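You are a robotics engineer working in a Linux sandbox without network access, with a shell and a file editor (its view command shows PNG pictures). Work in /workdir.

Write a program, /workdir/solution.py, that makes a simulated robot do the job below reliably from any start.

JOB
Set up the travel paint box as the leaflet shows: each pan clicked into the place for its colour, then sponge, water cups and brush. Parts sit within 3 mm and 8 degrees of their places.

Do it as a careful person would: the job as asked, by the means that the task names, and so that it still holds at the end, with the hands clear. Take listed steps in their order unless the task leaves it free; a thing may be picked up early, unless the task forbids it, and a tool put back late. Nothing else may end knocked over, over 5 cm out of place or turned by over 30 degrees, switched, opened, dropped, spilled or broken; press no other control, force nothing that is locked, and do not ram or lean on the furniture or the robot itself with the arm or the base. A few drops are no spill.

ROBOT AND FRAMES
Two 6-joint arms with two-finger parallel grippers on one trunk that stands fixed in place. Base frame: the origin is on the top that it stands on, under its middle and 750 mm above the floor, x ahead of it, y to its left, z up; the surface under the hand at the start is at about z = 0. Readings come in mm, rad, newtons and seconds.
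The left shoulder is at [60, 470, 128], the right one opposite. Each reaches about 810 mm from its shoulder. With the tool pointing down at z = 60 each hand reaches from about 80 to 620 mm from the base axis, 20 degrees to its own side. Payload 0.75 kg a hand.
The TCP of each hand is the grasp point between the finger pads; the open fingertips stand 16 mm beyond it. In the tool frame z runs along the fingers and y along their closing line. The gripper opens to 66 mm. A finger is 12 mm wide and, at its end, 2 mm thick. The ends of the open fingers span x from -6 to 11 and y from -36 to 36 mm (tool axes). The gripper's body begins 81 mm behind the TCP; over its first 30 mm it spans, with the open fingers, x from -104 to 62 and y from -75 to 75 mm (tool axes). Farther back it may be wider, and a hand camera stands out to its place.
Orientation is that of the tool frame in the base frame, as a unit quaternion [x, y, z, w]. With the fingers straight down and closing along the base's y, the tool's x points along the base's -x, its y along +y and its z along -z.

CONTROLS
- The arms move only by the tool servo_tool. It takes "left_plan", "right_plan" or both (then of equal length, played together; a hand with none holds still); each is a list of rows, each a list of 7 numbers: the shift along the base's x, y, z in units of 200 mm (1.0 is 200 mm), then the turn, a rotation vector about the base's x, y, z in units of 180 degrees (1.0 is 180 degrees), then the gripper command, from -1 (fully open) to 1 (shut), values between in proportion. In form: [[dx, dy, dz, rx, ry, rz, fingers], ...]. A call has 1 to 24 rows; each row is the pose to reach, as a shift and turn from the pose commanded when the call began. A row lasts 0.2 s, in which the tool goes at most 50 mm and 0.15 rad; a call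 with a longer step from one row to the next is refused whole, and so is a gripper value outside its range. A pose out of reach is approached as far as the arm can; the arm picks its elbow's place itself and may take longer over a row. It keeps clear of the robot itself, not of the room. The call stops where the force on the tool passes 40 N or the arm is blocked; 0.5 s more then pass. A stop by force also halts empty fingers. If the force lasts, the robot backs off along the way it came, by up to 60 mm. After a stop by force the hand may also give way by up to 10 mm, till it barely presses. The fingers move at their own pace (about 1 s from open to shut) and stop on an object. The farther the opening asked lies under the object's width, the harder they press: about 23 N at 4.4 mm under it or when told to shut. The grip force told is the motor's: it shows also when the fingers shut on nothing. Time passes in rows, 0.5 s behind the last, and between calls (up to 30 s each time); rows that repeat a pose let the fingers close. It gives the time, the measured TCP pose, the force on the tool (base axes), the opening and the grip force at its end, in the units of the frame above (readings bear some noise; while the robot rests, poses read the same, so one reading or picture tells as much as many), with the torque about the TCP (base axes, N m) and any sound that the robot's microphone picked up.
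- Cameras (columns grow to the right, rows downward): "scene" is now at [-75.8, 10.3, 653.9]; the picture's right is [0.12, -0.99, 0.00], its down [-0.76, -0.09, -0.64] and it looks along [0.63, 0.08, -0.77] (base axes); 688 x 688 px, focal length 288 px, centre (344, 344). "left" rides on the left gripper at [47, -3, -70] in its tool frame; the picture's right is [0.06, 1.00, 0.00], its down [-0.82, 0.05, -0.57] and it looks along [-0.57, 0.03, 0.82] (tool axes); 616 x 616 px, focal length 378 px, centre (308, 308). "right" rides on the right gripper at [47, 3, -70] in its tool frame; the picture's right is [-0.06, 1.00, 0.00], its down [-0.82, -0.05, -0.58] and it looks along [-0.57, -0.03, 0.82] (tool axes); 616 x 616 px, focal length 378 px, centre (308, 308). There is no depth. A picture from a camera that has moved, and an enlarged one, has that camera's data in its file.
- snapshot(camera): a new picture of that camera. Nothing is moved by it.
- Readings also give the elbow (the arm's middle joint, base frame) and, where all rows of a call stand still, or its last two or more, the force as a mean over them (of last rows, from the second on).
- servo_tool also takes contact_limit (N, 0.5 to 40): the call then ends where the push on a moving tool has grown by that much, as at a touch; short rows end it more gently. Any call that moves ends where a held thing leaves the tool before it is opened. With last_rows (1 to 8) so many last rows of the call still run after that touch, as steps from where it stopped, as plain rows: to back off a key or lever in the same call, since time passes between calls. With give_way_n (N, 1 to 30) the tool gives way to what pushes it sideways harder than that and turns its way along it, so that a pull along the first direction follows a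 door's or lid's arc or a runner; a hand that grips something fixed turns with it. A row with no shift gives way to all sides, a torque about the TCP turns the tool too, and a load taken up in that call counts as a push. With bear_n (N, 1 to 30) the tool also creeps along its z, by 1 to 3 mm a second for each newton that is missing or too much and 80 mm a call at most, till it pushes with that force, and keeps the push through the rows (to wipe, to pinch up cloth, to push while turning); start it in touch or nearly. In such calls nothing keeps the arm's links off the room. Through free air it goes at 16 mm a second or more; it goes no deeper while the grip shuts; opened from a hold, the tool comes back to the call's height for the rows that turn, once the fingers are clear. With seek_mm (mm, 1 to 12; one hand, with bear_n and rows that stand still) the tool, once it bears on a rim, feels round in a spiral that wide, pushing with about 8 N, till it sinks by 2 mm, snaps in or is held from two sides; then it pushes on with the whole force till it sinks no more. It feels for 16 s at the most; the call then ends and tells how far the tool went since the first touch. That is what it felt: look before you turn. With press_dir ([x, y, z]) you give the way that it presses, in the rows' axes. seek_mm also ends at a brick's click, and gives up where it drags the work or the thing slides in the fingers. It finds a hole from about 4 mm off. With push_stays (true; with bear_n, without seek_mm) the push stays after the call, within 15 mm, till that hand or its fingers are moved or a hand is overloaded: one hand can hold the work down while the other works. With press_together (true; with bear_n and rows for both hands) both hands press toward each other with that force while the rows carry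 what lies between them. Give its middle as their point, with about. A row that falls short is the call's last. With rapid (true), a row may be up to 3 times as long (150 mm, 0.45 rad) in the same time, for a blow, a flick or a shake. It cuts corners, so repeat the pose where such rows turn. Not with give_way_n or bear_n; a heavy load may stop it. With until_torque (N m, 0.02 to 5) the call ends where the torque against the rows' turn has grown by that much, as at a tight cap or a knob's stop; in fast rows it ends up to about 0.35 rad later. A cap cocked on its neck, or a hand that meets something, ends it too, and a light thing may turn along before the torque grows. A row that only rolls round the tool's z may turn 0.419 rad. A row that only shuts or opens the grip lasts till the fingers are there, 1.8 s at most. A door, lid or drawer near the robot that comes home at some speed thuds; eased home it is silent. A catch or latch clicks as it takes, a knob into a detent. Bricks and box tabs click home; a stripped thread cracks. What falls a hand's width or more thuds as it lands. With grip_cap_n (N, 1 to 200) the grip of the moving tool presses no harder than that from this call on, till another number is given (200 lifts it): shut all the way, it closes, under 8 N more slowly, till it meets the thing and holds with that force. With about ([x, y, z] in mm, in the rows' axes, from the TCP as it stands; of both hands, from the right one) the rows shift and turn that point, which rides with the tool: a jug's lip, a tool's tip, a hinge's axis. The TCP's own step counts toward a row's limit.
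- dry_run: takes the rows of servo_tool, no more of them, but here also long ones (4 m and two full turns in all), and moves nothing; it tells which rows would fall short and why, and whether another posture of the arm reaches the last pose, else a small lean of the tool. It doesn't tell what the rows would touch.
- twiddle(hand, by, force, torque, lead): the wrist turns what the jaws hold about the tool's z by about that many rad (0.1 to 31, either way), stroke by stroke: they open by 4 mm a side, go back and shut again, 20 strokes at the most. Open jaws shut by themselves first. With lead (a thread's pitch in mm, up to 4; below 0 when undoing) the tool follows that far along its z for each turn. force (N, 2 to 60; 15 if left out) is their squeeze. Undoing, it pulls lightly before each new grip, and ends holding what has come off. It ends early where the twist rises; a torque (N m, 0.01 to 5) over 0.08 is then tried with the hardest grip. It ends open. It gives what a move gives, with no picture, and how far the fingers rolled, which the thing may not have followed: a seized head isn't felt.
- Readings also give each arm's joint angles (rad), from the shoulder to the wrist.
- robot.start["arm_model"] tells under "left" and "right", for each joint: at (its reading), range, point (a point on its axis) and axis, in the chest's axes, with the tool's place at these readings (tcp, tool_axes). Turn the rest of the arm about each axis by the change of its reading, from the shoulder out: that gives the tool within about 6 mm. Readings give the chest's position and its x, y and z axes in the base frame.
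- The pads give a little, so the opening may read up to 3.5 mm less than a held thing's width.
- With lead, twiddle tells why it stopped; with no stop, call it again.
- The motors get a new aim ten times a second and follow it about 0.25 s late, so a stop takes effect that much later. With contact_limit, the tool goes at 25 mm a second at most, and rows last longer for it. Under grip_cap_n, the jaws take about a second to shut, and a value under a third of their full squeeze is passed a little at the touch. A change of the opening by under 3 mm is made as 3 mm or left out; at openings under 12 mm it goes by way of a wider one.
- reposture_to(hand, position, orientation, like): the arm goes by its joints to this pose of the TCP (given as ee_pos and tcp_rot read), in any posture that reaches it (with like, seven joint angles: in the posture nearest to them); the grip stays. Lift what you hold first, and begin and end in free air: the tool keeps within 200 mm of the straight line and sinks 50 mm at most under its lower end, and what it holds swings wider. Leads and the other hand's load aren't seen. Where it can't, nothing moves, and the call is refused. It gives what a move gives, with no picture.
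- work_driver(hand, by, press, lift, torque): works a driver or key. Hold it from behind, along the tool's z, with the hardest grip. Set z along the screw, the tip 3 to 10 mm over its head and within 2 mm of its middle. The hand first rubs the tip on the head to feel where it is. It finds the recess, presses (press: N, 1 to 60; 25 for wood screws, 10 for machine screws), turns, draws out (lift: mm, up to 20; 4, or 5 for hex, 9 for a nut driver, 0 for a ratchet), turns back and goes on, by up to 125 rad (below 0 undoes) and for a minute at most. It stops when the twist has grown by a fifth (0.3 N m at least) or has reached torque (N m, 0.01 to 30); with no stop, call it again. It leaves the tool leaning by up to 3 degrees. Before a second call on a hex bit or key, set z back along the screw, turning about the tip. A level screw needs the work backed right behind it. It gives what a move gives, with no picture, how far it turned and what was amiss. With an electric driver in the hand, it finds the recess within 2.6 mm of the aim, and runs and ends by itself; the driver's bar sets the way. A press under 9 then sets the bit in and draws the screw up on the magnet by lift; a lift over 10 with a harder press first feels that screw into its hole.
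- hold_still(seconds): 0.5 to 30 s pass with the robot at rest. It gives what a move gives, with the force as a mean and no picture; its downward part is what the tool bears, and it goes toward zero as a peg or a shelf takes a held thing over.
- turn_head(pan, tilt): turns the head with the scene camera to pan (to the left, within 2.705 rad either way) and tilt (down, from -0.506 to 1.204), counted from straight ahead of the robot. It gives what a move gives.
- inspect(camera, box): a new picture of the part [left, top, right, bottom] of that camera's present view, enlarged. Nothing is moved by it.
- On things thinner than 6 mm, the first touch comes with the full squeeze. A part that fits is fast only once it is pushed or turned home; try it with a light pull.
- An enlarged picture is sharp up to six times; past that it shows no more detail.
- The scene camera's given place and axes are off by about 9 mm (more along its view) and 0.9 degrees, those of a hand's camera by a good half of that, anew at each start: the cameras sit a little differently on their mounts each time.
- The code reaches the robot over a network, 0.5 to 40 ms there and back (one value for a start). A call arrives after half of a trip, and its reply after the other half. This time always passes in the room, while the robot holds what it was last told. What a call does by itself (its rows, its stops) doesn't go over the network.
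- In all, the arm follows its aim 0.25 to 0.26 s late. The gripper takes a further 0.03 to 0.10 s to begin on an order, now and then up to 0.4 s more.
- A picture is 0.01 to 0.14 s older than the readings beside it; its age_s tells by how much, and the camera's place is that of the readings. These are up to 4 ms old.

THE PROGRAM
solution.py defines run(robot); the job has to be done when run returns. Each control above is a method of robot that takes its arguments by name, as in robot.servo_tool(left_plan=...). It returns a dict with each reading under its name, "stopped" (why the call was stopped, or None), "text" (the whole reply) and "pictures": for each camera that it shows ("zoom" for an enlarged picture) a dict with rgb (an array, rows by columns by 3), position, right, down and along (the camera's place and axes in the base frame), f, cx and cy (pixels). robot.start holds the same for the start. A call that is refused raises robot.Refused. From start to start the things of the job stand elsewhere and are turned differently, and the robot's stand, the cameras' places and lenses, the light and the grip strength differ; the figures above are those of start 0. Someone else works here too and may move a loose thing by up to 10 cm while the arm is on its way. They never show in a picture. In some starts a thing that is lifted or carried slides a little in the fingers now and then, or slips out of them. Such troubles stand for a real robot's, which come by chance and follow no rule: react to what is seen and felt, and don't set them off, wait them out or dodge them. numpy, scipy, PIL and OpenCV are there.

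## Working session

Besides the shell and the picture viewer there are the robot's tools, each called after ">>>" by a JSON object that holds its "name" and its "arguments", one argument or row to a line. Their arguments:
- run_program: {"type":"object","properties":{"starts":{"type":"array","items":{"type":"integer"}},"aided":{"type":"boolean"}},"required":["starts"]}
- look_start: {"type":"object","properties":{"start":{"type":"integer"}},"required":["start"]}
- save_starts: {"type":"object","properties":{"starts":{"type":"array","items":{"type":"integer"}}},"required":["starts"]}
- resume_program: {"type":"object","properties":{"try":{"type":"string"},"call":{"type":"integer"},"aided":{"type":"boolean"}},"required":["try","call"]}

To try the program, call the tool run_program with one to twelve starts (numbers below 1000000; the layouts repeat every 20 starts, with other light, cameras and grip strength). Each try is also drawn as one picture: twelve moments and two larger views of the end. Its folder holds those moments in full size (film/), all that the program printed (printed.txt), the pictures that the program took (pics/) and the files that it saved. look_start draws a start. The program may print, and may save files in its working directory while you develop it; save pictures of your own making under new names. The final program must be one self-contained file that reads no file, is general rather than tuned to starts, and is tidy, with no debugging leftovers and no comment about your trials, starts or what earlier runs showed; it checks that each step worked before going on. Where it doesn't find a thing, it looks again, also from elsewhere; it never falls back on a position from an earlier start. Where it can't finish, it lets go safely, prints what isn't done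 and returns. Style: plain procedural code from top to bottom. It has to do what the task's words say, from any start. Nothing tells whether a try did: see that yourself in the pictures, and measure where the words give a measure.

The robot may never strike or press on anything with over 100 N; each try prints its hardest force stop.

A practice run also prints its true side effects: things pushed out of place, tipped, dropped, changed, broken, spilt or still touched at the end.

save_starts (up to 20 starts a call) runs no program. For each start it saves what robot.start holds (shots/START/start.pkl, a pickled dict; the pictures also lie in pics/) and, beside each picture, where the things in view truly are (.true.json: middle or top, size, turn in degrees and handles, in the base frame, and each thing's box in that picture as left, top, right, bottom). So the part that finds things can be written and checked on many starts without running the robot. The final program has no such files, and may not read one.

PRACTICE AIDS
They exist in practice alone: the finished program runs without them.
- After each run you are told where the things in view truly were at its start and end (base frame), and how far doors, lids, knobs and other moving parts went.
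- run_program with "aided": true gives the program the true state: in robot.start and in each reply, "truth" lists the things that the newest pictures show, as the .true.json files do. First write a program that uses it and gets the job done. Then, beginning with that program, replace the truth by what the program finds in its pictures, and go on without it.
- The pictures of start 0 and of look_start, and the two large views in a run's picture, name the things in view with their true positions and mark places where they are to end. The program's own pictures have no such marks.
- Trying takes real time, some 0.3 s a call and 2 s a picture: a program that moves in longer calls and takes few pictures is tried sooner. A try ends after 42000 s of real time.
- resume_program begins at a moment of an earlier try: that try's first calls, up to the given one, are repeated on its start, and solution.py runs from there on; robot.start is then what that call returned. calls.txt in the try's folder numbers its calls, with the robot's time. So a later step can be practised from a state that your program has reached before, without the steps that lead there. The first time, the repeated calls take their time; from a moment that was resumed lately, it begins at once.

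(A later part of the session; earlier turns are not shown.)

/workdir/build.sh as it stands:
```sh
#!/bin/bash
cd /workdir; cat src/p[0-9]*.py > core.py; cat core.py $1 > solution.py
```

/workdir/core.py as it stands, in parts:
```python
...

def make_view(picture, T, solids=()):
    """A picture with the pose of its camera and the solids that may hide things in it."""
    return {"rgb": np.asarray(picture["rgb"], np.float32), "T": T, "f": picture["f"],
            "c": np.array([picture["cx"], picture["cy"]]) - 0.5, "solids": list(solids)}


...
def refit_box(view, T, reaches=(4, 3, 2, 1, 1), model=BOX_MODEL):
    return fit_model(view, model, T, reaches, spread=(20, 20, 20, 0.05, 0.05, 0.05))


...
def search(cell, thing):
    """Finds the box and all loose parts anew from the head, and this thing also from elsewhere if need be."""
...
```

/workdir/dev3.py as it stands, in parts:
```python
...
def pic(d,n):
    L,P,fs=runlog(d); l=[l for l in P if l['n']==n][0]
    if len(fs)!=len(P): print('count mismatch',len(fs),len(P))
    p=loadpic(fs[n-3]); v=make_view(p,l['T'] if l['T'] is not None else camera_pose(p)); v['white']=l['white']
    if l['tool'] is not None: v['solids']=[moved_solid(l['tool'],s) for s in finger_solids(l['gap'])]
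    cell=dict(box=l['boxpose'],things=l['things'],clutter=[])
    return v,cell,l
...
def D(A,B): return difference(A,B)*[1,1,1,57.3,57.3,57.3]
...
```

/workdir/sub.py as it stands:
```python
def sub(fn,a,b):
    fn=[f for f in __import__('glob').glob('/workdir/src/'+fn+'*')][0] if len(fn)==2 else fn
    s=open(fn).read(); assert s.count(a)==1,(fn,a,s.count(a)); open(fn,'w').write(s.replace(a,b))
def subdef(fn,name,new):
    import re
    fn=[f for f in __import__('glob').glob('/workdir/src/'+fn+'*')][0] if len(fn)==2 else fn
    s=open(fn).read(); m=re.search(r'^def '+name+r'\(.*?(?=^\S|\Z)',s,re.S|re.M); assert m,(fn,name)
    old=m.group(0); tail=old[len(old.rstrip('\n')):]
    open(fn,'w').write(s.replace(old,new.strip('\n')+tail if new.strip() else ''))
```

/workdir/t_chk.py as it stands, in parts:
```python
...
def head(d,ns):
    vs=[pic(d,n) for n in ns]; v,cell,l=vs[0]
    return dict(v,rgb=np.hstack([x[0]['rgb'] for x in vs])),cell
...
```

>>> {"name": "save_starts", "arguments": {
  "starts": [460,461,462,463,464,465,466,467,468,469,470,471,472,473,474,475,476,477,478,479]
}}

```text
shots/460: start.pkl, pics/000_scene.true.json, pics/000_right.true.json, pics/000_left.true.json
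shots/461: start.pkl, pics/000_scene.true.json, pics/000_right.true.json, pics/000_left.true.json
shots/462: start.pkl, pics/000_scene.true.json, pics/000_right.true.json, pics/000_left.true.json
shots/463: start.pkl, pics/000_scene.true.json, pics/000_right.true.json, pics/000_left.true.json
shots/464: start.pkl, pics/000_scene.true.json, pics/000_right.true.json, pics/000_left.true.json
shots/465: start.pkl, pics/000_scene.true.json, pics/000_right.true.json, pics/000_left.true.json
shots/466: start.pkl, pics/000_scene.true.json, pics/000_right.true.json, pics/000_left.true.json
shots/467: start.pkl, pics/000_scene.true.json, pics/000_right.true.json, pics/000_left.true.json
shots/468: start.pkl, pics/000_scene.true.json, pics/000_right.true.json, pics/000_left.true.json
shots/469: start.pkl, pics/000_scene.true.json, pics/000_right.true.json, pics/000_left.true.json
shots/470: start.pkl, pics/000_scene.true.json, pics/000_right.true.json, pics/000_left.true.json
shots/471: start.pkl, pics/000_scene.true.json, pics/000_right.true.json, pics/000_left.true.json
shots/472: start.pkl, pics/000_scene.true.json, pics/000_right.true.json, pics/000_left.true.json
shots/473: start.pkl, pics/000_scene.true.json, pics/000_right.true.json, pics/000_left.true.json
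shots/474: start.pkl, pics/000_scene.true.json, pics/000_right.true.json, pics/000_left.true.json
shots/475: start.pkl, pics/000_scene.true.json, pics/000_right.true.json, pics/000_left.true.json
shots/476: start.pkl, pics/000_scene.true.json, pics/000_right.true.json, pics/000_left.true.json
shots/477: start.pkl, pics/000_scene.true.json, pics/000_right.true.json, pics/000_left.true.json
shots/478: start.pkl, pics/000_scene.true.json, pics/000_right.true.json, pics/000_left.true.json
shots/479: start.pkl, pics/000_scene.true.json, pics/000_right.true.json, pics/000_left.true.json
```

>>> {"name": "save_starts", "arguments": {
  "starts": [480,481,482,483,484,485,486,487,488,489,490,491,492,493,494,495,496,497,498,499]
}}

```text
shots/480: start.pkl, pics/000_scene.true.json, pics/000_right.true.json, pics/000_left.true.json
shots/481: start.pkl, pics/000_scene.true.json, pics/000_right.true.json, pics/000_left.true.json
shots/482: start.pkl, pics/000_scene.true.json, pics/000_right.true.json, pics/000_left.true.json
shots/483: start.pkl, pics/000_scene.true.json, pics/000_right.true.json, pics/000_left.true.json
shots/484: start.pkl, pics/000_scene.true.json, pics/000_right.true.json, pics/000_left.true.json
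shots/485: start.pkl, pics/000_scene.true.json, pics/000_right.true.json, pics/000_left.true.json
shots/486: start.pkl, pics/000_scene.true.json, pics/000_right.true.json, pics/000_left.true.json
shots/487: start.pkl, pics/000_scene.true.json, pics/000_right.true.json, pics/000_left.true.json
shots/488: start.pkl, pics/000_scene.true.json, pics/000_right.true.json, pics/000_left.true.json
shots/489: start.pkl, pics/000_scene.true.json, pics/000_right.true.json, pics/000_left.true.json
shots/490: start.pkl, pics/000_scene.true.json, pics/000_right.true.json, pics/000_left.true.json
shots/491: start.pkl, pics/000_scene.true.json, pics/000_right.true.json, pics/000_left.true.json
shots/492: start.pkl, pics/000_scene.true.json, pics/000_right.true.json, pics/000_left.true.json
shots/493: start.pkl, pics/000_scene.true.json, pics/000_right.true.json, pics/000_left.true.json
shots/494: start.pkl, pics/000_scene.true.json, pics/000_right.true.json, pics/000_left.true.json
shots/495: start.pkl, pics/000_scene.true.json, pics/000_right.true.json, pics/000_left.true.json
shots/496: start.pkl, pics/000_scene.true.json, pics/000_right.true.json, pics/000_left.true.json
shots/497: start.pkl, pics/000_scene.true.json, pics/000_right.true.json, pics/000_left.true.json
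shots/498: start.pkl, pics/000_scene.true.json, pics/000_right.true.json, pics/000_left.true.json
shots/499: start.pkl, pics/000_scene.true.json, pics/000_right.true.json, pics/000_left.true.json
```

>>> {"name": "save_starts", "arguments": {
  "starts": [500,501,502,503,504,505,506,507,508,509,510,511,512,513,514,515,516,517,518,519]
}}

```text
shots/500: start.pkl, pics/000_scene.true.json, pics/000_right.true.json, pics/000_left.true.json
shots/501: start.pkl, pics/000_scene.true.json, pics/000_right.true.json, pics/000_left.true.json
shots/502: start.pkl, pics/000_scene.true.json, pics/000_right.true.json, pics/000_left.true.json
shots/503: start.pkl, pics/000_scene.true.json, pics/000_right.true.json, pics/000_left.true.json
shots/504: start.pkl, pics/000_scene.true.json, pics/000_right.true.json, pics/000_left.true.json
shots/505: start.pkl, pics/000_scene.true.json, pics/000_right.true.json, pics/000_left.true.json
shots/506: start.pkl, pics/000_scene.true.json, pics/000_right.true.json, pics/000_left.true.json
shots/507: start.pkl, pics/000_scene.true.json, pics/000_right.true.json, pics/000_left.true.json
shots/508: start.pkl, pics/000_scene.true.json, pics/000_right.true.json, pics/000_left.true.json
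shots/509: start.pkl, pics/000_scene.true.json, pics/000_right.true.json, pics/000_left.true.json
shots/510: start.pkl, pics/000_scene.true.json, pics/000_right.true.json, pics/000_left.true.json
shots/511: start.pkl, pics/000_scene.true.json, pics/000_right.true.json, pics/000_left.true.json
shots/512: start.pkl, pics/000_scene.true.json, pics/000_right.true.json, pics/000_left.true.json
shots/513: start.pkl, pics/000_scene.true.json, pics/000_right.true.json, pics/000_left.true.json
shots/514: start.pkl, pics/000_scene.true.json, pics/000_right.true.json, pics/000_left.true.json
shots/515: start.pkl, pics/000_scene.true.json, pics/000_right.true.json, pics/000_left.true.json
shots/516: start.pkl, pics/000_scene.true.json, pics/000_right.true.json, pics/000_left.true.json
shots/517: start.pkl, pics/000_scene.true.json, pics/000_right.true.json, pics/000_left.true.json
shots/518: start.pkl, pics/000_scene.true.json, pics/000_right.true.json, pics/000_left.true.json
shots/519: start.pkl, pics/000_scene.true.json, pics/000_right.true.json, pics/000_left.true.json
```

>>> {"name": "save_starts", "arguments": {
  "starts": [520,521,522,523,524,525,526,527,528,529,530,531,532,533,534,535,536,537,538,539]
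}}

```text
shots/520: start.pkl, pics/000_scene.true.json, pics/000_right.true.json, pics/000_left.true.json
shots/521: start.pkl, pics/000_scene.true.json, pics/000_right.true.json, pics/000_left.true.json
shots/522: start.pkl, pics/000_scene.true.json, pics/000_right.true.json, pics/000_left.true.json
shots/523: start.pkl, pics/000_scene.true.json, pics/000_right.true.json, pics/000_left.true.json
shots/524: start.pkl, pics/000_scene.true.json, pics/000_right.true.json, pics/000_left.true.json
shots/525: start.pkl, pics/000_scene.true.json, pics/000_right.true.json, pics/000_left.true.json
shots/526: start.pkl, pics/000_scene.true.json, pics/000_right.true.json, pics/000_left.true.json
shots/527: start.pkl, pics/000_scene.true.json, pics/000_right.true.json, pics/000_left.true.json
shots/528: start.pkl, pics/000_scene.true.json, pics/000_right.true.json, pics/000_left.true.json
shots/529: start.pkl, pics/000_scene.true.json, pics/000_right.true.json, pics/000_left.true.json
shots/530: start.pkl, pics/000_scene.true.json, pics/000_right.true.json, pics/000_left.true.json
shots/531: start.pkl, pics/000_scene.true.json, pics/000_right.true.json, pics/000_left.true.json
shots/532: start.pkl, pics/000_scene.true.json, pics/000_right.true.json, pics/000_left.true.json
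shots/533: start.pkl, pics/000_scene.true.json, pics/000_right.true.json, pics/000_left.true.json
shots/534: start.pkl, pics/000_scene.true.json, pics/000_right.true.json, pics/000_left.true.json
shots/535: start.pkl, pics/000_scene.true.json, pics/000_right.true.json, pics/000_left.true.json
shots/536: start.pkl, pics/000_scene.true.json, pics/000_right.true.json, pics/000_left.true.json
shots/537: start.pkl, pics/000_scene.true.json, pics/000_right.true.json, pics/000_left.true.json
shots/538: start.pkl, pics/000_scene.true.json, pics/000_right.true.json, pics/000_left.true.json
shots/539: start.pkl, pics/000_scene.true.json, pics/000_right.true.json, pics/000_left.true.json
```

>>> {"name": "save_starts", "arguments": {
  "starts": [540,541,542,543,544,545,546,547,548,549,550,551,552,553,554,555,556,557,558,559]
}}

```text
shots/540: start.pkl, pics/000_scene.true.json, pics/000_right.true.json, pics/000_left.true.json
shots/541: start.pkl, pics/000_scene.true.json, pics/000_right.true.json, pics/000_left.true.json
shots/542: start.pkl, pics/000_scene.true.json, pics/000_right.true.json, pics/000_left.true.json
shots/543: start.pkl, pics/000_scene.true.json, pics/000_right.true.json, pics/000_left.true.json
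shots/544: start.pkl, pics/000_scene.true.json, pics/000_right.true.json, pics/000_left.true.json
shots/545: start.pkl, pics/000_scene.true.json, pics/000_right.true.json, pics/000_left.true.json
shots/546: start.pkl, pics/000_scene.true.json, pics/000_right.true.json, pics/000_left.true.json
shots/547: start.pkl, pics/000_scene.true.json, pics/000_right.true.json, pics/000_left.true.json
shots/548: start.pkl, pics/000_scene.true.json, pics/000_right.true.json, pics/000_left.true.json
shots/549: start.pkl, pics/000_scene.true.json, pics/000_right.true.json, pics/000_left.true.json
shots/550: start.pkl, pics/000_scene.true.json, pics/000_right.true.json, pics/000_left.true.json
shots/551: start.pkl, pics/000_scene.true.json, pics/000_right.true.json, pics/000_left.true.json
shots/552: start.pkl, pics/000_scene.true.json, pics/000_right.true.json, pics/000_left.true.json
shots/553: start.pkl, pics/000_scene.true.json, pics/000_right.true.json, pics/000_left.true.json
shots/554: start.pkl, pics/000_scene.true.json, pics/000_right.true.json, pics/000_left.true.json
shots/555: start.pkl, pics/000_scene.true.json, pics/000_right.true.json, pics/000_left.true.json
shots/556: start.pkl, pics/000_scene.true.json, pics/000_right.true.json, pics/000_left.true.json
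shots/557: start.pkl, pics/000_scene.true.json, pics/000_right.true.json, pics/000_left.true.json
shots/558: start.pkl, pics/000_scene.true.json, pics/000_right.true.json, pics/000_left.true.json
shots/559: start.pkl, pics/000_scene.true.json, pics/000_right.true.json, pics/000_left.true.json
```

```bash
cd /workdir && export OMP_NUM_THREADS=1 && cat > t_exp2.py <<'EOF'
import glob,re,numpy as np
from PIL import Image
ds={}
for d in sorted(glob.glob('runs/0[1-3]*'))+glob.glob('shots/*'):
    ds.setdefault(int(re.search(r'(\d+)$',d).group(1)) if re.search(r'(start|/)(\d+)$',d) else -1,d)
ds.pop(-1,None)
R={c:[] for c in ('scene','left','right')}
for s,d in ds.items():
    for c in R:
        try: im=np.asarray(Image.open(d+'/pics/000_%s.png'%c).convert('RGB'),float)
        except: continue
        g=im.mean(2); R[c].append((np.percentile(g,75),s,(g>250).mean()))
print(len(ds))
for c in R:
    r=sorted(R[c]); print(c,'pct',np.percentile([x[0] for x in r],[0,1,10,50,90,97,99,100]).round())
    print('  dark',['%d:%.0f'%(x[1],x[0]) for x in r[:5]]); print('  bright',['%d:%.0f/%.2f'%(x[1],x[0],x[2]) for x in r[-9:]])
EOF
python t_exp2.py
```

```text
339
scene pct [111. 128. 141. 158. 179. 188. 193. 215.]
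  dark ['2069:111', '440:114', '8:127', '161:127', '412:129']
  bright ['1011:189/0.01', '32:190/0.01', '505:191/0.01', '512:191/0.01', '105:192/0.01', '426:193/0.01', '471:193/0.01', '460:194/0.01', '7:215/0.02']
left pct [124. 126. 142. 160. 181. 192. 199. 214.]
  dark ['211:124', '428:124', '117:126', '468:126', '458:127']
  bright ['165:195/0.00', '489:196/0.00', '1005:196/0.01', '73:198/0.00', '543:198/0.00', '2014:199/0.00', '470:210/0.00', '2089:212/0.04', '310:214/0.04']
right pct [105. 119. 137. 156. 177. 187. 198. 255.]
  dark ['406:105', '430:107', '514:114', '20:119', '539:120']
  bright ['128:190/0.00', '516:193/0.01', '2056:194/0.00', '447:196/0.02', '505:196/0.01', '108:200/0.02', '24:202/0.05', '546:204/0.03', '312:255/0.44']
```

```bash
cd /workdir && cat dev3.py && cat mkresume.py | head -30 && python - <<'EOF'
import pickle
L=pickle.load(open('/workdir/runs/036_start312/log.pkl','rb'))
print([ (l['n'],l['camera']) for l in L if l['control']=='picture'])
EOF
```

```text
from dev2 import *
np.set_printoptions(linewidth=200,suppress=True,precision=2)
_c={}
def runlog(d):
    if d not in _c:
        L=pickle.load(open(d+'/log.pkl','rb')); fs=sorted(glob.glob(d+'/pics/*.png'),key=lambda f:(int(os.path.basename(f).split('_')[0]),f))
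        fs=[f for f in fs[3:]]; P=[l for l in L if l['control']=='picture']
        _c[d]=(L,P,fs)
    return _c[d]
def pic(d,n):
    L,P,fs=runlog(d); l=[l for l in P if l['n']==n][0]
    if len(fs)!=len(P): print('count mismatch',len(fs),len(P))
    p=loadpic(fs[n-3]); v=make_view(p,l['T'] if l['T'] is not None else camera_pose(p)); v['white']=l['white']
    if l['tool'] is not None: v['solids']=[moved_solid(l['tool'],s) for s in finger_solids(l['gap'])]
    cell=dict(box=l['boxpose'],things=l['things'],clutter=[])
    return v,cell,l
def headview(d,last):
    L,P,fs=runlog(d); by={l['n']:l for l in P}; ns=[last]
    while ns[0]-1 in by and by[ns[0]-1]['camera']=='scene' and by[ns[0]-1]['box'] is not None and tuple(by[ns[0]-1]['box'][1::-1])<tuple(by[ns[0]]['box'][1::-1]): ns.insert(0,ns[0]-1)
    v,cell,l=pic(d,ns[0]); ys=sorted({by[n]['box'][1] for n in ns})
    v['rgb']=np.vstack([np.hstack([pic(d,n)[0]['rgb'] for n in ns if by[n]['box'][1]==y]) for y in ys])
    return v,pic(d,last)[1],ns
def bareview(d):
    L,P,fs=runlog(d); first=[l['n'] for l in P if l['camera']!='scene'][0]; v=headview(d,first-1)[0]
    c=pickle.load(open(d+'/cell.pkl','rb')); v['T']=c['head']['T']; v['white']=c['head']['white']; return v
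def thing(cell,name): return [t for t in cell['things'] if t['name']==name][0]
def D(A,B): return difference(A,B)*[1,1,1,57.3,57.3,57.3]
if __name__=='__main__':
    import sys
    d=glob.glob('runs/'+sys.argv[1]+'*')[0]
    show([np.uint8(pic(d,int(n))[0]['rgb']) for n in sys.argv[2:]],3,None if len(sys.argv)<6 else 500)
import sys
from dev3 import *
d=glob.glob('runs/'+sys.argv[1]+'*')[0]; n=int(sys.argv[2]); body=open(sys.argv[3]).read()
L,P,fs=runlog(d); c=pickle.load(open(d+'/cell.pkl','rb'))
k=[k for k,x in enumerate(L) if x['control']=='picture' and x['n']==n][0]
nxt=[x for x in L[k:] if x['control']=='servo_tool'][0]; last=[x for x in L[:k] if x['control']=='servo_tool'][-1]
for h in SIDE: c[h]['aim']=nxt['aim'][h]; c[h]['grip']=1-last[h+'_finger_gap']/33
nx=[x for x in L[k+1:] if x['control']=='picture'][0]
c['box']=nx['boxpose']; c['things']=nx['things']; c['sightings']=[]; c['clicks']=sum(t['done'] and t['kind']=='pan' for t in c['things'])
c['head']=dict(c['head'],rgb=np.zeros((688,688,1),np.uint8))
for t in c['things']: t['model']=None
print('t',last['time'],[(t['name'],t['done']) for t in c['things']])
open('solution.py','a').write('\nimport zlib\nSRC=%r\n'%__import__('zlib').compress(pickle.dumps(c))+'''
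def run(robot):
    cell=pickle.loads(zlib.decompress(SRC)); cell.update(robot=robot,reply=robot.start,box_missed=0)
    send(cell,'hold_still',seconds=0.5)
    for t in cell['things']: t['model']=KINDS[t['kind']]['models'][t['name']=='white']
    th=lambda n:[t for t in cell['things'] if t['name']==n][0]
'''+body+'''
    print(''.join(l[:150].rstrip()+'\\n' for l in open('trace.txt') if 'not allowed' not in l and 'box [' not in l))
    pickle.dump(LOG,open('log.pkl','wb'))
''')
[(3, 'scene'), (4, 'scene'), (5, 'scene'), (6, 'scene'), (7, 'scene'), (8, 'scene'), (9, 'scene'), (10, 'scene'), (11, 'scene'), (12, 'scene'), (13, 'scene'), (14, 'left'), (15, 'left'), (16, 'left'), (17, 'left'), (18, 'left'), (19, 'left'), (20, 'left'), (21, 'left'), (22, 'left'), (23, 'right'), (24, 'right'), (25, 'right'), (26, 'right'), (27, 'right'), (28, 'right'), (29, 'right'), (30, 'right'), (31, 'right'), (32, 'right'), (33, 'right'), (34, 'right'), (35, 'right'), (36, 'right'), (37, 'right'), (38, 'right'), (39, 'right'), (40, 'right')]
```

```bash
cd /workdir && export OMP_NUM_THREADS=1 OPENBLAS_NUM_THREADS=1 && cat > t_clip.py <<'EOF'
from dev3 import *
import core
d='runs/036_start312'
def unclip(v,gain,reach):
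    rgb=v['rgb']; sat=(rgb.min(2)>247).astype(np.uint8)
    dist=cv2.distanceTransform(sat,cv2.DIST_L2,3)
    return dict(v,rgb=rgb+(gain*np.minimum(dist,reach)/reach)[...,None].astype(np.float32))
def curve(v,k):
    rgb=v['rgb']; return dict(v,rgb=(rgb+k*np.maximum(rgb-200,0)**2/55).astype(np.float32))
for n in range(32,41):
    v,cell,l=pic(d,n); out=[]
    for w in (v,unclip(v,60,2),curve(v,1),curve(v,2)):
        T,s,L=refit_box(w,cell['box'],(7,5,3,2,1,1)); out.append('%.2f %4.0f %s'%(s,L,D(T,cell['box'])[:3].round(1)))
    print(n,'clip %.2f'%(v['rgb'].min(2)>250).mean(),' | '.join(out))
EOF
timeout 300 python t_clip.py
```

```text
32 clip 0.38 0.56 1909 [ 0.   1.9 -0. ] | 0.72 1908 [0.2 1.6 0.1] | 0.67 1909 [ 0.1  1.9 -0.1] | 0.71 1909 [ 0.1  1.9 -0.1]
33 clip 0.33 0.58 1966 [-0.3  2.6  0. ] | 0.68 1968 [-0.5  2.5  0.8] | 0.64 1966 [-0.3  2.6  0.1] | 0.66 1966 [-0.3  2.6  0.2]
34 clip 0.27 0.70 1876 [-0.4  0.5 -0.6] | 0.78 1874 [-0.5  0.7 -0.2] | 0.74 1875 [-0.3  0.3 -0.1] | 0.76 1875 [-0.3  0.3  0. ]
35 clip 0.41 0.54 1580 [ 1.6  1.9 -0.1] | 0.73 1573 [1.5 1.7 0.6] | 0.61 1580 [1.6 1.9 0. ] | 0.63 1580 [1.5 1.9 0.1]
36 clip 0.43 0.68 1750 [ 0.7 -0.1  0.8] | 0.76 1750 [0.3 0.2 0.5] | 0.76 1751 [ 0.6 -0.1  0.7] | 0.78 1751 [ 0.6 -0.1  0.7]
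37 clip 0.30 0.60 1874 [ 0.1  0.  -0.4] | 0.75 1874 [-0.   0.2 -0.1] | 0.66 1874 [ 0.1  0.1 -0.5] | 0.69 1874 [ 0.1  0.2 -0.6]
38 clip 0.41 0.58 1971 [ 0.6 -0.  -0.2] | 0.72 1973 [ 0.4 -0.3  0.1] | 0.65 1971 [ 0.5 -0.1 -0.2] | 0.67 1972 [ 0.5 -0.1 -0.2]
39 clip 0.38 0.68 1653 [-1.2  0.1 -0.1] | 0.77 1652 [-1.4  0.3  0. ] | 0.73 1653 [-1.4  0.1 -0.1] | 0.75 1653 [-1.4  0.1 -0.2]
40 clip 0.28 0.64 1578 [-0.6  1.6  1.2] | 0.72 1578 [-0.4  1.2  1. ] | 0.68 1578 [-0.5  1.5  1.2] | 0.69 1578 [-0.5  1.5  1.1]
```

```bash
cd /workdir && cat > edit7.py <<'EOF'
from sub import *
sub('p3','''def make_view(picture, T, solids=()):''','''def unclipped(rgb):
    """The picture as numbers. If much of it is burnt out to white, those parts are made brighter still."""
    burnt = np.uint8(np.min(rgb, 2) > 247)
    depth = cv2.distanceTransform(burnt, cv2.DIST_L2, 3) * (burnt.mean() > 0.08)
    return np.float32(rgb + 30 * np.minimum(depth, 2)[..., None])


def make_view(picture, T, solids=()):''')
sub('p3','''np.asarray(picture["rgb"], np.float32)''','''unclipped(picture["rgb"])''')
EOF
python edit7.py && ./build.sh devhook.py && grep -n -A12 "def unclipped" core.py
```

```text
312:def unclipped(rgb):
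313-    """The picture as numbers. If much of it is burnt out to white, those parts are made brighter still."""
314-    burnt = np.uint8(np.min(rgb, 2) > 247)
315-    depth = cv2.distanceTransform(burnt, cv2.DIST_L2, 3) * (burnt.mean() > 0.08)
316-    return np.float32(rgb + 30 * np.minimum(depth, 2)[..., None])
317-
318-
319-def make_view(picture, T, solids=()):
320-    """A picture with the pose of its camera and the solids that may hide things in it."""
321-    return {"rgb": unclipped(picture["rgb"]), "T": T, "f": picture["f"],
322-            "c": np.array([picture["cx"], picture["cy"]]) - 0.5, "solids": list(solids)}
323-
324-
```

>>> {"name": "run_program", "arguments": {
  "starts": [312,406,470,430]
}}

```text
start 312: the program ran to its end; ended at 1021 s after 489 calls; force stops 0; side effects: none; picture: runs/045_start312/film.png
truly, at the start (base frame, mm): firm sponge block middle [206.0, 315.0, 19.0], turned 165.0 degrees; small water cup middle [259.0, -205.0, 27.0], turned 83.0 degrees; small water cup middle [414.0, -336.0, 20.0], turned 65.0 degrees; short travel brush middle [466.0, -222.0, 28.0], turned -90.0 degrees; white full pan middle [195.0, -243.0, 19.0], turned 96.0 degrees; yellow full pan middle [396.0, 274.0, 19.0], turned -73.0 degrees; orange full pan middle [328.0, -195.0, 19.0], turned -108.0 degrees; red full pan middle [280.0, 319.0, 10.0], turned 130.0 degrees; pink full pan middle [420.0, 142.0, 19.0], turned 49.0 degrees; purple full pan middle [181.0, 55.0, 13.0], turned 88.0 degrees; blue full pan middle [309.0, 192.0, 19.0], turned -154.0 degrees; teal full pan middle [208.0, -346.0, 10.0], turned 104.0 degrees; green full pan middle [201.0, -46.0, 19.0], turned 40.0 degrees; brown full pan middle [198.0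, 223.0, 19.0], turned 38.0 degrees; grey full pan middle [468.0, 141.0, 19.0], turned 10.0 degrees; black full pan middle [409.0, -206.0, 19.0], turned -54.0 degrees
truly, at the end (base frame, mm): firm sponge block middle [291.0, 84.0, 25.0], turned -90.0 degrees; small water cup middle [319.0, -102.0, 30.0], turned 63.0 degrees; small water cup middle [264.0, -102.0, 30.0], turned -152.0 degrees; short travel brush middle [291.0, -6.0, 30.0], turned -90.0 degrees; white full pan middle [318.0, 51.0, 21.0], turned -90.0 degrees; yellow full pan middle [318.0, 29.0, 21.0], turned -90.0 degrees; orange full pan middle [318.0, 6.0, 21.0], turned -90.0 degrees; red full pan middle [318.0, -17.0, 21.0], turned 90.0 degrees; pink full pan middle [318.0, -40.0, 21.0], turned -90.0 degrees; purple full pan middle [318.0, -63.0, 21.0], turned 90.0 degrees; blue full pan middle [264.0, 51.0, 21.0], turned 90.0 degrees; teal full pan middle [264.0, 29.0, 21.0], turned -90.0 degrees; green full pan middle [264.0, 6.0, 21.0], turned 90.0 degrees; brown full pan middle [264.0, -17.0, 21.0], turned 90.0 degrees; grey full pan middle [264.0, -40.0, 21.0], turned -90.0 degrees; black full pan middle [264.0, -63.0, 21.0], turned -90.0 degrees
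The paint box is set up.
calls 483 real 1119 cpu 156

start 406: the program ran to its end; ended at 1019 s after 487 calls; force stops 0; side effects: none; picture: runs/045_start406/film.png
truly, at the start (base frame, mm): firm sponge block middle [471.0, 359.0, 23.0], turned -134.0 degrees; small water cup middle [427.0, -146.0, 27.0], turned 95.0 degrees; small water cup middle [245.0, -126.0, 27.0], turned -49.0 degrees; short travel brush middle [466.0, -122.0, 28.0], turned -90.0 degrees; white full pan middle [413.0, -213.0, 19.0], turned 132.0 degrees; yellow full pan middle [303.0, 239.0, 19.0], turned -105.0 degrees; orange full pan middle [346.0, -146.0, 19.0], turned -140.0 degrees; red full pan middle [389.0, 422.0, 10.0], turned 141.0 degrees; pink full pan middle [179.0, 120.0, 10.0], turned -167.0 degrees; purple full pan middle [193.0, 6.0, 19.0], turned 97.0 degrees; blue full pan middle [237.0, 327.0, 19.0], turned -38.0 degrees; teal full pan middle [554.0, -165.0, 19.0], turned 110.0 degrees; green full pan middle [338.0, -234.0, 12.0], turned -3.0 degrees; brown full pan middle [302.0, 368.0, 19.0], turned 11.0 degrees; grey full pan middle [358.0, 322.0, 19.0], turned -108.0 degrees; black full pan middle [326.0, -97.0, 19.0], turned 112.0 degrees
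truly, at the end (base frame, mm): firm sponge block middle [294.0, 186.0, 25.0], turned -90.0 degrees; small water cup middle [266.0, -1.0, 30.0], turned 94.0 degrees; small water cup middle [319.0, -2.0, 30.0], turned -49.0 degrees; short travel brush middle [293.0, 94.0, 30.0], turned -90.0 degrees; white full pan middle [321.0, 152.0, 21.0], turned 90.0 degrees; yellow full pan middle [321.0, 130.0, 21.0], turned -90.0 degrees; orange full pan middle [321.0, 107.0, 21.0], turned 90.0 degrees; red full pan middle [320.0, 84.0, 21.0], turned 89.0 degrees; pink full pan middle [320.0, 61.0, 21.0], turned 90.0 degrees; purple full pan middle [320.0, 38.0, 21.0], turned 89.0 degrees; blue full pan middle [267.0, 153.0, 21.0], turned -90.0 degrees; teal full pan middle [267.0, 130.0, 21.0], turned 91.0 degrees; green full pan middle [267.0, 107.0, 21.0], turned -90.0 degrees; brown full pan middle [266.0, 84.0, 21.0], turned 90.0 degrees; grey full pan middle [266.0, 61.0, 21.0], turned -90.0 degrees; black full pan middle [266.0, 39.0, 21.0], turned -90.0 degrees
The paint box is set up.
calls 485 real 1136 cpu 165

start 470: the program ran to its end; ended at 1030 s after 505 calls; force stops 0; side effects: none; picture: runs/045_start470/film.png
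truly, at the start (base frame, mm): firm sponge block middle [420.0, 248.0, 23.0], turned 91.0 degrees; small water cup middle [343.0, -64.0, 27.0], turned -174.0 degrees; small water cup middle [306.0, -169.0, 27.0], turned 7.0 degrees; short travel brush middle [466.0, -122.0, 28.0], turned -90.0 degrees; white full pan middle [186.0, 37.0, 15.0], turned 56.0 degrees; yellow full pan middle [433.0, 379.0, 19.0], turned 137.0 degrees; orange full pan middle [394.0, -243.0, 10.0], turned 86.0 degrees; red full pan middle [452.0, 294.0, 19.0], turned -135.0 degrees; pink full pan middle [334.0, 332.0, 19.0], turned -116.0 degrees; purple full pan middle [207.0, -159.0, 19.0], turned 38.0 degrees; blue full pan middle [277.0, 251.0, 19.0], turned 155.0 degrees; teal full pan middle [299.0, -95.0, 19.0], turned -8.0 degrees; green full pan middle [204.0, 112.0, 19.0], turned -16.0 degrees; brown full pan middle [393.0, 313.0, 19.0], turned 5.0 degrees; grey full pan middle [199.0, 284.0, 19.0], turned -4.0 degrees; black full pan middle [224.0, -80.0, 19.0], turned 46.0 degrees
truly, at the end (base frame, mm): firm sponge block middle [289.0, 184.0, 25.0], turned 89.0 degrees; small water cup middle [261.0, -4.0, 30.0], turned -129.0 degrees; small water cup middle [315.0, -4.0, 30.0], turned 52.0 degrees; short travel brush middle [289.0, 94.0, 30.0], turned -91.0 degrees; white full pan middle [316.0, 150.0, 21.0], turned -90.0 degrees; yellow full pan middle [316.0, 127.0, 21.0], turned 90.0 degrees; orange full pan middle [316.0, 104.0, 21.0], turned -90.0 degrees; red full pan middle [316.0, 82.0, 21.0], turned 89.0 degrees; pink full pan middle [315.0, 59.0, 21.0], turned -90.0 degrees; purple full pan middle [315.0, 36.0, 21.0], turned 89.0 degrees; blue full pan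 middle [262.0, 150.0, 21.0], turned 89.0 degrees; teal full pan middle [262.0, 128.0, 21.0], turned 89.0 degrees; green full pan middle [262.0, 105.0, 21.0], turned -91.0 degrees; brown full pan middle [262.0, 82.0, 21.0], turned 89.0 degrees; grey full pan middle [261.0, 59.0, 21.0], turned -91.0 degrees; black full pan middle [261.0, 36.0, 21.0], turned 89.0 degrees
The paint box is set up.
calls 503 real 1184 cpu 173

start 430: the program ran to its end; ended at 887 s after 440 calls; force stops 0; side effects: none; picture: runs/045_start430/film.png
truly, at the start (base frame, mm): firm sponge block middle [420.0, 248.0, 23.0], turned 91.0 degrees; small water cup middle [343.0, -64.0, 27.0], turned -174.0 degrees; small water cup middle [306.0, -169.0, 27.0], turned 7.0 degrees; short travel brush middle [466.0, -122.0, 28.0], turned -90.0 degrees; white full pan middle [186.0, 37.0, 15.0], turned 56.0 degrees; yellow full pan middle [433.0, 379.0, 19.0], turned 137.0 degrees; orange full pan middle [394.0, -243.0, 10.0], turned 86.0 degrees; red full pan middle [452.0, 294.0, 19.0], turned -135.0 degrees; pink full pan middle [334.0, 332.0, 19.0], turned -116.0 degrees; purple full pan middle [207.0, -159.0, 19.0], turned 38.0 degrees; blue full pan middle [277.0, 251.0, 19.0], turned 155.0 degrees; teal full pan middle [299.0, -95.0, 19.0], turned -8.0 degrees; green full pan middle [204.0, 112.0, 19.0], turned -16.0 degrees; brown full pan middle [393.0, 313.0, 19.0], turned 5.0 degrees; grey full pan middle [199.0, 284.0, 19.0], turned -4.0 degrees; black full pan middle [224.0, -80.0, 19.0], turned 46.0 degrees
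truly, at the end (base frame, mm): firm sponge block middle [294.0, 186.0, 25.0], turned 90.0 degrees; small water cup middle [267.0, -2.0, 30.0], turned -140.0 degrees; small water cup middle [322.0, -1.0, 30.0], turned 49.0 degrees; short travel brush middle [294.0, 95.0, 30.0], turned -90.0 degrees; white full pan middle [321.0, 153.0, 21.0], turned -90.0 degrees; yellow full pan middle [321.0, 130.0, 21.0], turned 90.0 degrees; orange full pan middle [321.0, 107.0, 21.0], turned -90.0 degrees; red full pan middle [321.0, 84.0, 21.0], turned 90.0 degrees; pink full pan middle [321.0, 62.0, 21.0], turned 90.0 degrees; purple full pan middle [321.0, 39.0, 21.0], turned 90.0 degrees; blue full pan middle [267.0, 153.0, 21.0], turned 90.0 degrees; teal full pan middle [267.0, 130.0, 21.0], turned 89.0 degrees; green full pan middle [267.0, 107.0, 21.0], turned -90.0 degrees; brown full pan middle [267.0, 84.0, 21.0], turned 90.0 degrees; grey full pan middle [267.0, 62.0, 21.0], turned -90.0 degrees; black full pan middle [267.0, 39.0, 21.0], turned 89.0 degrees
The paint box is set up.
calls 438 real 1031 cpu 128
```

```bash
cd /workdir; cat > t_bt.py <<'EOF'
import glob,re,numpy as np
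TR={207:.5,200:.3,205:.4,218:.5,211:-.5,203:-.5,201:.1,208:-.3,214:-.5,219:.4,227:-1.4,220:-.8,302:1.6,304:.4,306:1.5,309:-.4,310:-1.1,313:-1.3,315:.5,316:-1.0,317:1.3,321:1.4,323:-1.1,312:1.0,406:-.1,470:2.3,430:.5}
A=[]
for s,t in TR.items():
    d=sorted(glob.glob('runs/0[34]*_start%d'%s))[-1]; T=open(d+'/trace.txt').read()
    a,b=T.rsplit('== INSTALL brush',1)
    f=lambda x:[np.array(m.split(),float) for m in re.findall(r'seated\? brush \w+ \[([^\]]*)\]',x)]
    hand=f(a)[-1]; head=f(b)[0]; pick=re.findall(r'PICK brush (\w+ .*)',a)[-1]
    seg=a[a.rindex('PICK brush'):]
    held=[np.array(m.split(),float)[0] for m in re.findall(r'held pic \d+ \[([^\]]*)\]',seg)]
    mv=[np.array(m.split(),float)[1] for m in re.findall(r'move \w+ \[([^\]]*)\]',seg)]
    print(s,'true %4.1f hand %4.1f head %4.1f'%(t,hand[1],head[1]),pick[:24],'held',held,'mv',mv); A.append((t,hand[1],head[1]))
A=np.array(A); print('mean',A.mean(0),'std',A.std(0),'hand err',(A[:,1]-A[:,0]).std(),'head err',(A[:,2]-A[:,0]).std())
EOF
python t_bt.py | sed 's/np.float64//g'
```

```text
207 true  0.5 hand  0.9 head  0.9 right w8 o15 tilt 11>10  held [(-0.0), (-0.1)] mv [(-0.1), (0.3), (-1.2)]
200 true  0.3 hand -0.4 head  0.1 right w8 o15 tilt 11>10  held [(0.0), (-0.2)] mv [(-1.0), (0.3), (-0.4)]
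205 true  0.4 hand  0.6 head  1.3 right w8 o15 tilt 10>10  held [(-0.8), (-0.7)] mv [(0.4), (0.0), (-0.6)]
218 true  0.5 hand  0.9 head  1.1 left w8 o15 tilt 0>0 fin held [(-0.0), (-0.1)] mv [(0.7), (0.6), (-0.9)]
211 true -0.5 hand -0.8 head -0.2 left w8 o15 tilt 0>0 fin held [(0.5), (0.5)] mv [(2.0), (-0.1), (0.3)]
203 true -0.5 hand -0.5 head -0.1 right w8 o15 tilt 11>10  held [(-0.2), (-0.2)] mv [(-1.0), (-0.3), (-0.8)]
201 true  0.1 hand -0.1 head  0.3 right w8 o15 tilt 15>15  held [(-1.5), (-1.3)] mv [(-0.4), (-0.5), (-0.8)]
208 true -0.3 hand -0.1 head  0.5 right w8 o15 tilt 1>0 fi held [(0.3), (0.3)] mv [(-0.4), (0.4), (0.2)]
214 true -0.5 hand -0.5 head -0.1 right w8 o15 tilt 0>0 fi held [(0.6), (0.6)] mv [(-0.9), (0.1), (-0.5)]
219 true  0.4 hand  0.6 head  1.2 right w8 o15 tilt 11>10  held [(-0.6), (-0.6)] mv [(0.0), (0.5), (0.6)]
227 true -1.4 hand -1.6 head -1.2 right w8 o15 tilt 11>10  held [(0.4), (0.4)] mv [(-0.6), (-0.8), (-0.6)]
220 true -0.8 hand -0.5 head -0.0 right w8 o15 tilt 11>10  held [(0.3), (0.1)] mv [(0.1), (0.2), (0.9)]
302 true  1.6 hand  1.0 head  1.2 right w8 o15 tilt 11>10  held [(-0.2), (-0.4)] mv [(0.4), (0.2), (-0.2)]
304 true  0.4 hand  1.5 head  1.0 right w8 o15 tilt 11>10  held [(-0.4), (-0.2)] mv [(-0.2), (0.3), (0.1)]
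306 true  1.5 hand  0.9 head  1.4 right w8 o15 tilt 11>10  held [(-0.0), (-0.2)] mv [(-0.0), (0.4), (0.4)]
309 true -0.4 hand  0.1 head  0.4 right w8 o15 tilt 0>0 fi held [(0.8), (-0.0)] mv [(0.3), (0.5), (-0.3)]
310 true -1.1 hand -0.9 head -0.5 right w8 o15 tilt 11>10  held [(0.4), (-2.0)] mv [(0.4), (0.1), (-0.6)]
313 true -1.3 hand -1.1 head -0.8 right w8 o15 tilt 19>10  held [(0.7), (0.4)] mv [(0.1), (-0.4), (-0.8)]
315 true  0.5 hand  0.3 head  0.5 left w8 o15 tilt 0>0 fin held [(0.1), (-0.0)] mv [(1.2), (0.1), (0.4)]
316 true -1.0 hand -1.2 head -0.7 right w8 o15 tilt 1>0 fi held [(1.2), (1.2)] mv [(-0.4), (0.1), (1.0)]
317 true  1.3 hand  0.9 head  1.3 right w8 o15 tilt 10>10  held [(1.7), (-0.6)] mv [(-1.0), (0.0), (0.6)]
321 true  1.4 hand  1.4 head  1.5 right w8 o15 tilt 20>20  held [(-0.1), (-0.0)] mv [(-0.9), (-0.4), (0.6)]
323 true -1.1 hand -1.3 head -0.9 right w8 o15 tilt 11>10  held [(0.5), (0.5), (0.4)] mv [(-1.1), (-1.5), (-1.7), (-0.9), (-0.6)]
312 true  1.0 hand  0.6 head  1.2 right w8 o15 tilt 1>0 fi held [(-0.7), (-0.7)] mv [(0.4), (0.2), (0.1)]
406 true -0.1 hand -0.9 head -0.5 right w8 o15 tilt 11>10  held [(-0.8), (-1.0)] mv [(-0.8), (-0.2), (-1.5)]
470 true  2.3 hand  1.2 head  2.1 left w8 o15 tilt 0>0 fin held [(-0.0), (0.1), (-0.2)] mv [(1.3), (0.5), (1.5), (0.6), (0.6)]
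430 true  0.5 hand -0.0 head  0.4 right w8 o15 tilt 10>10  held [(0.9), (-1.1), (-1.1)] mv [(-0.9), (-1.3), (0.3), (0.1), (0.9)]
mean [0.13703704 0.03703704 0.42222222] std [0.9534142  0.88449531 0.84736338] hand err 0.46027367060462177 head err 0.3728803836637991
```

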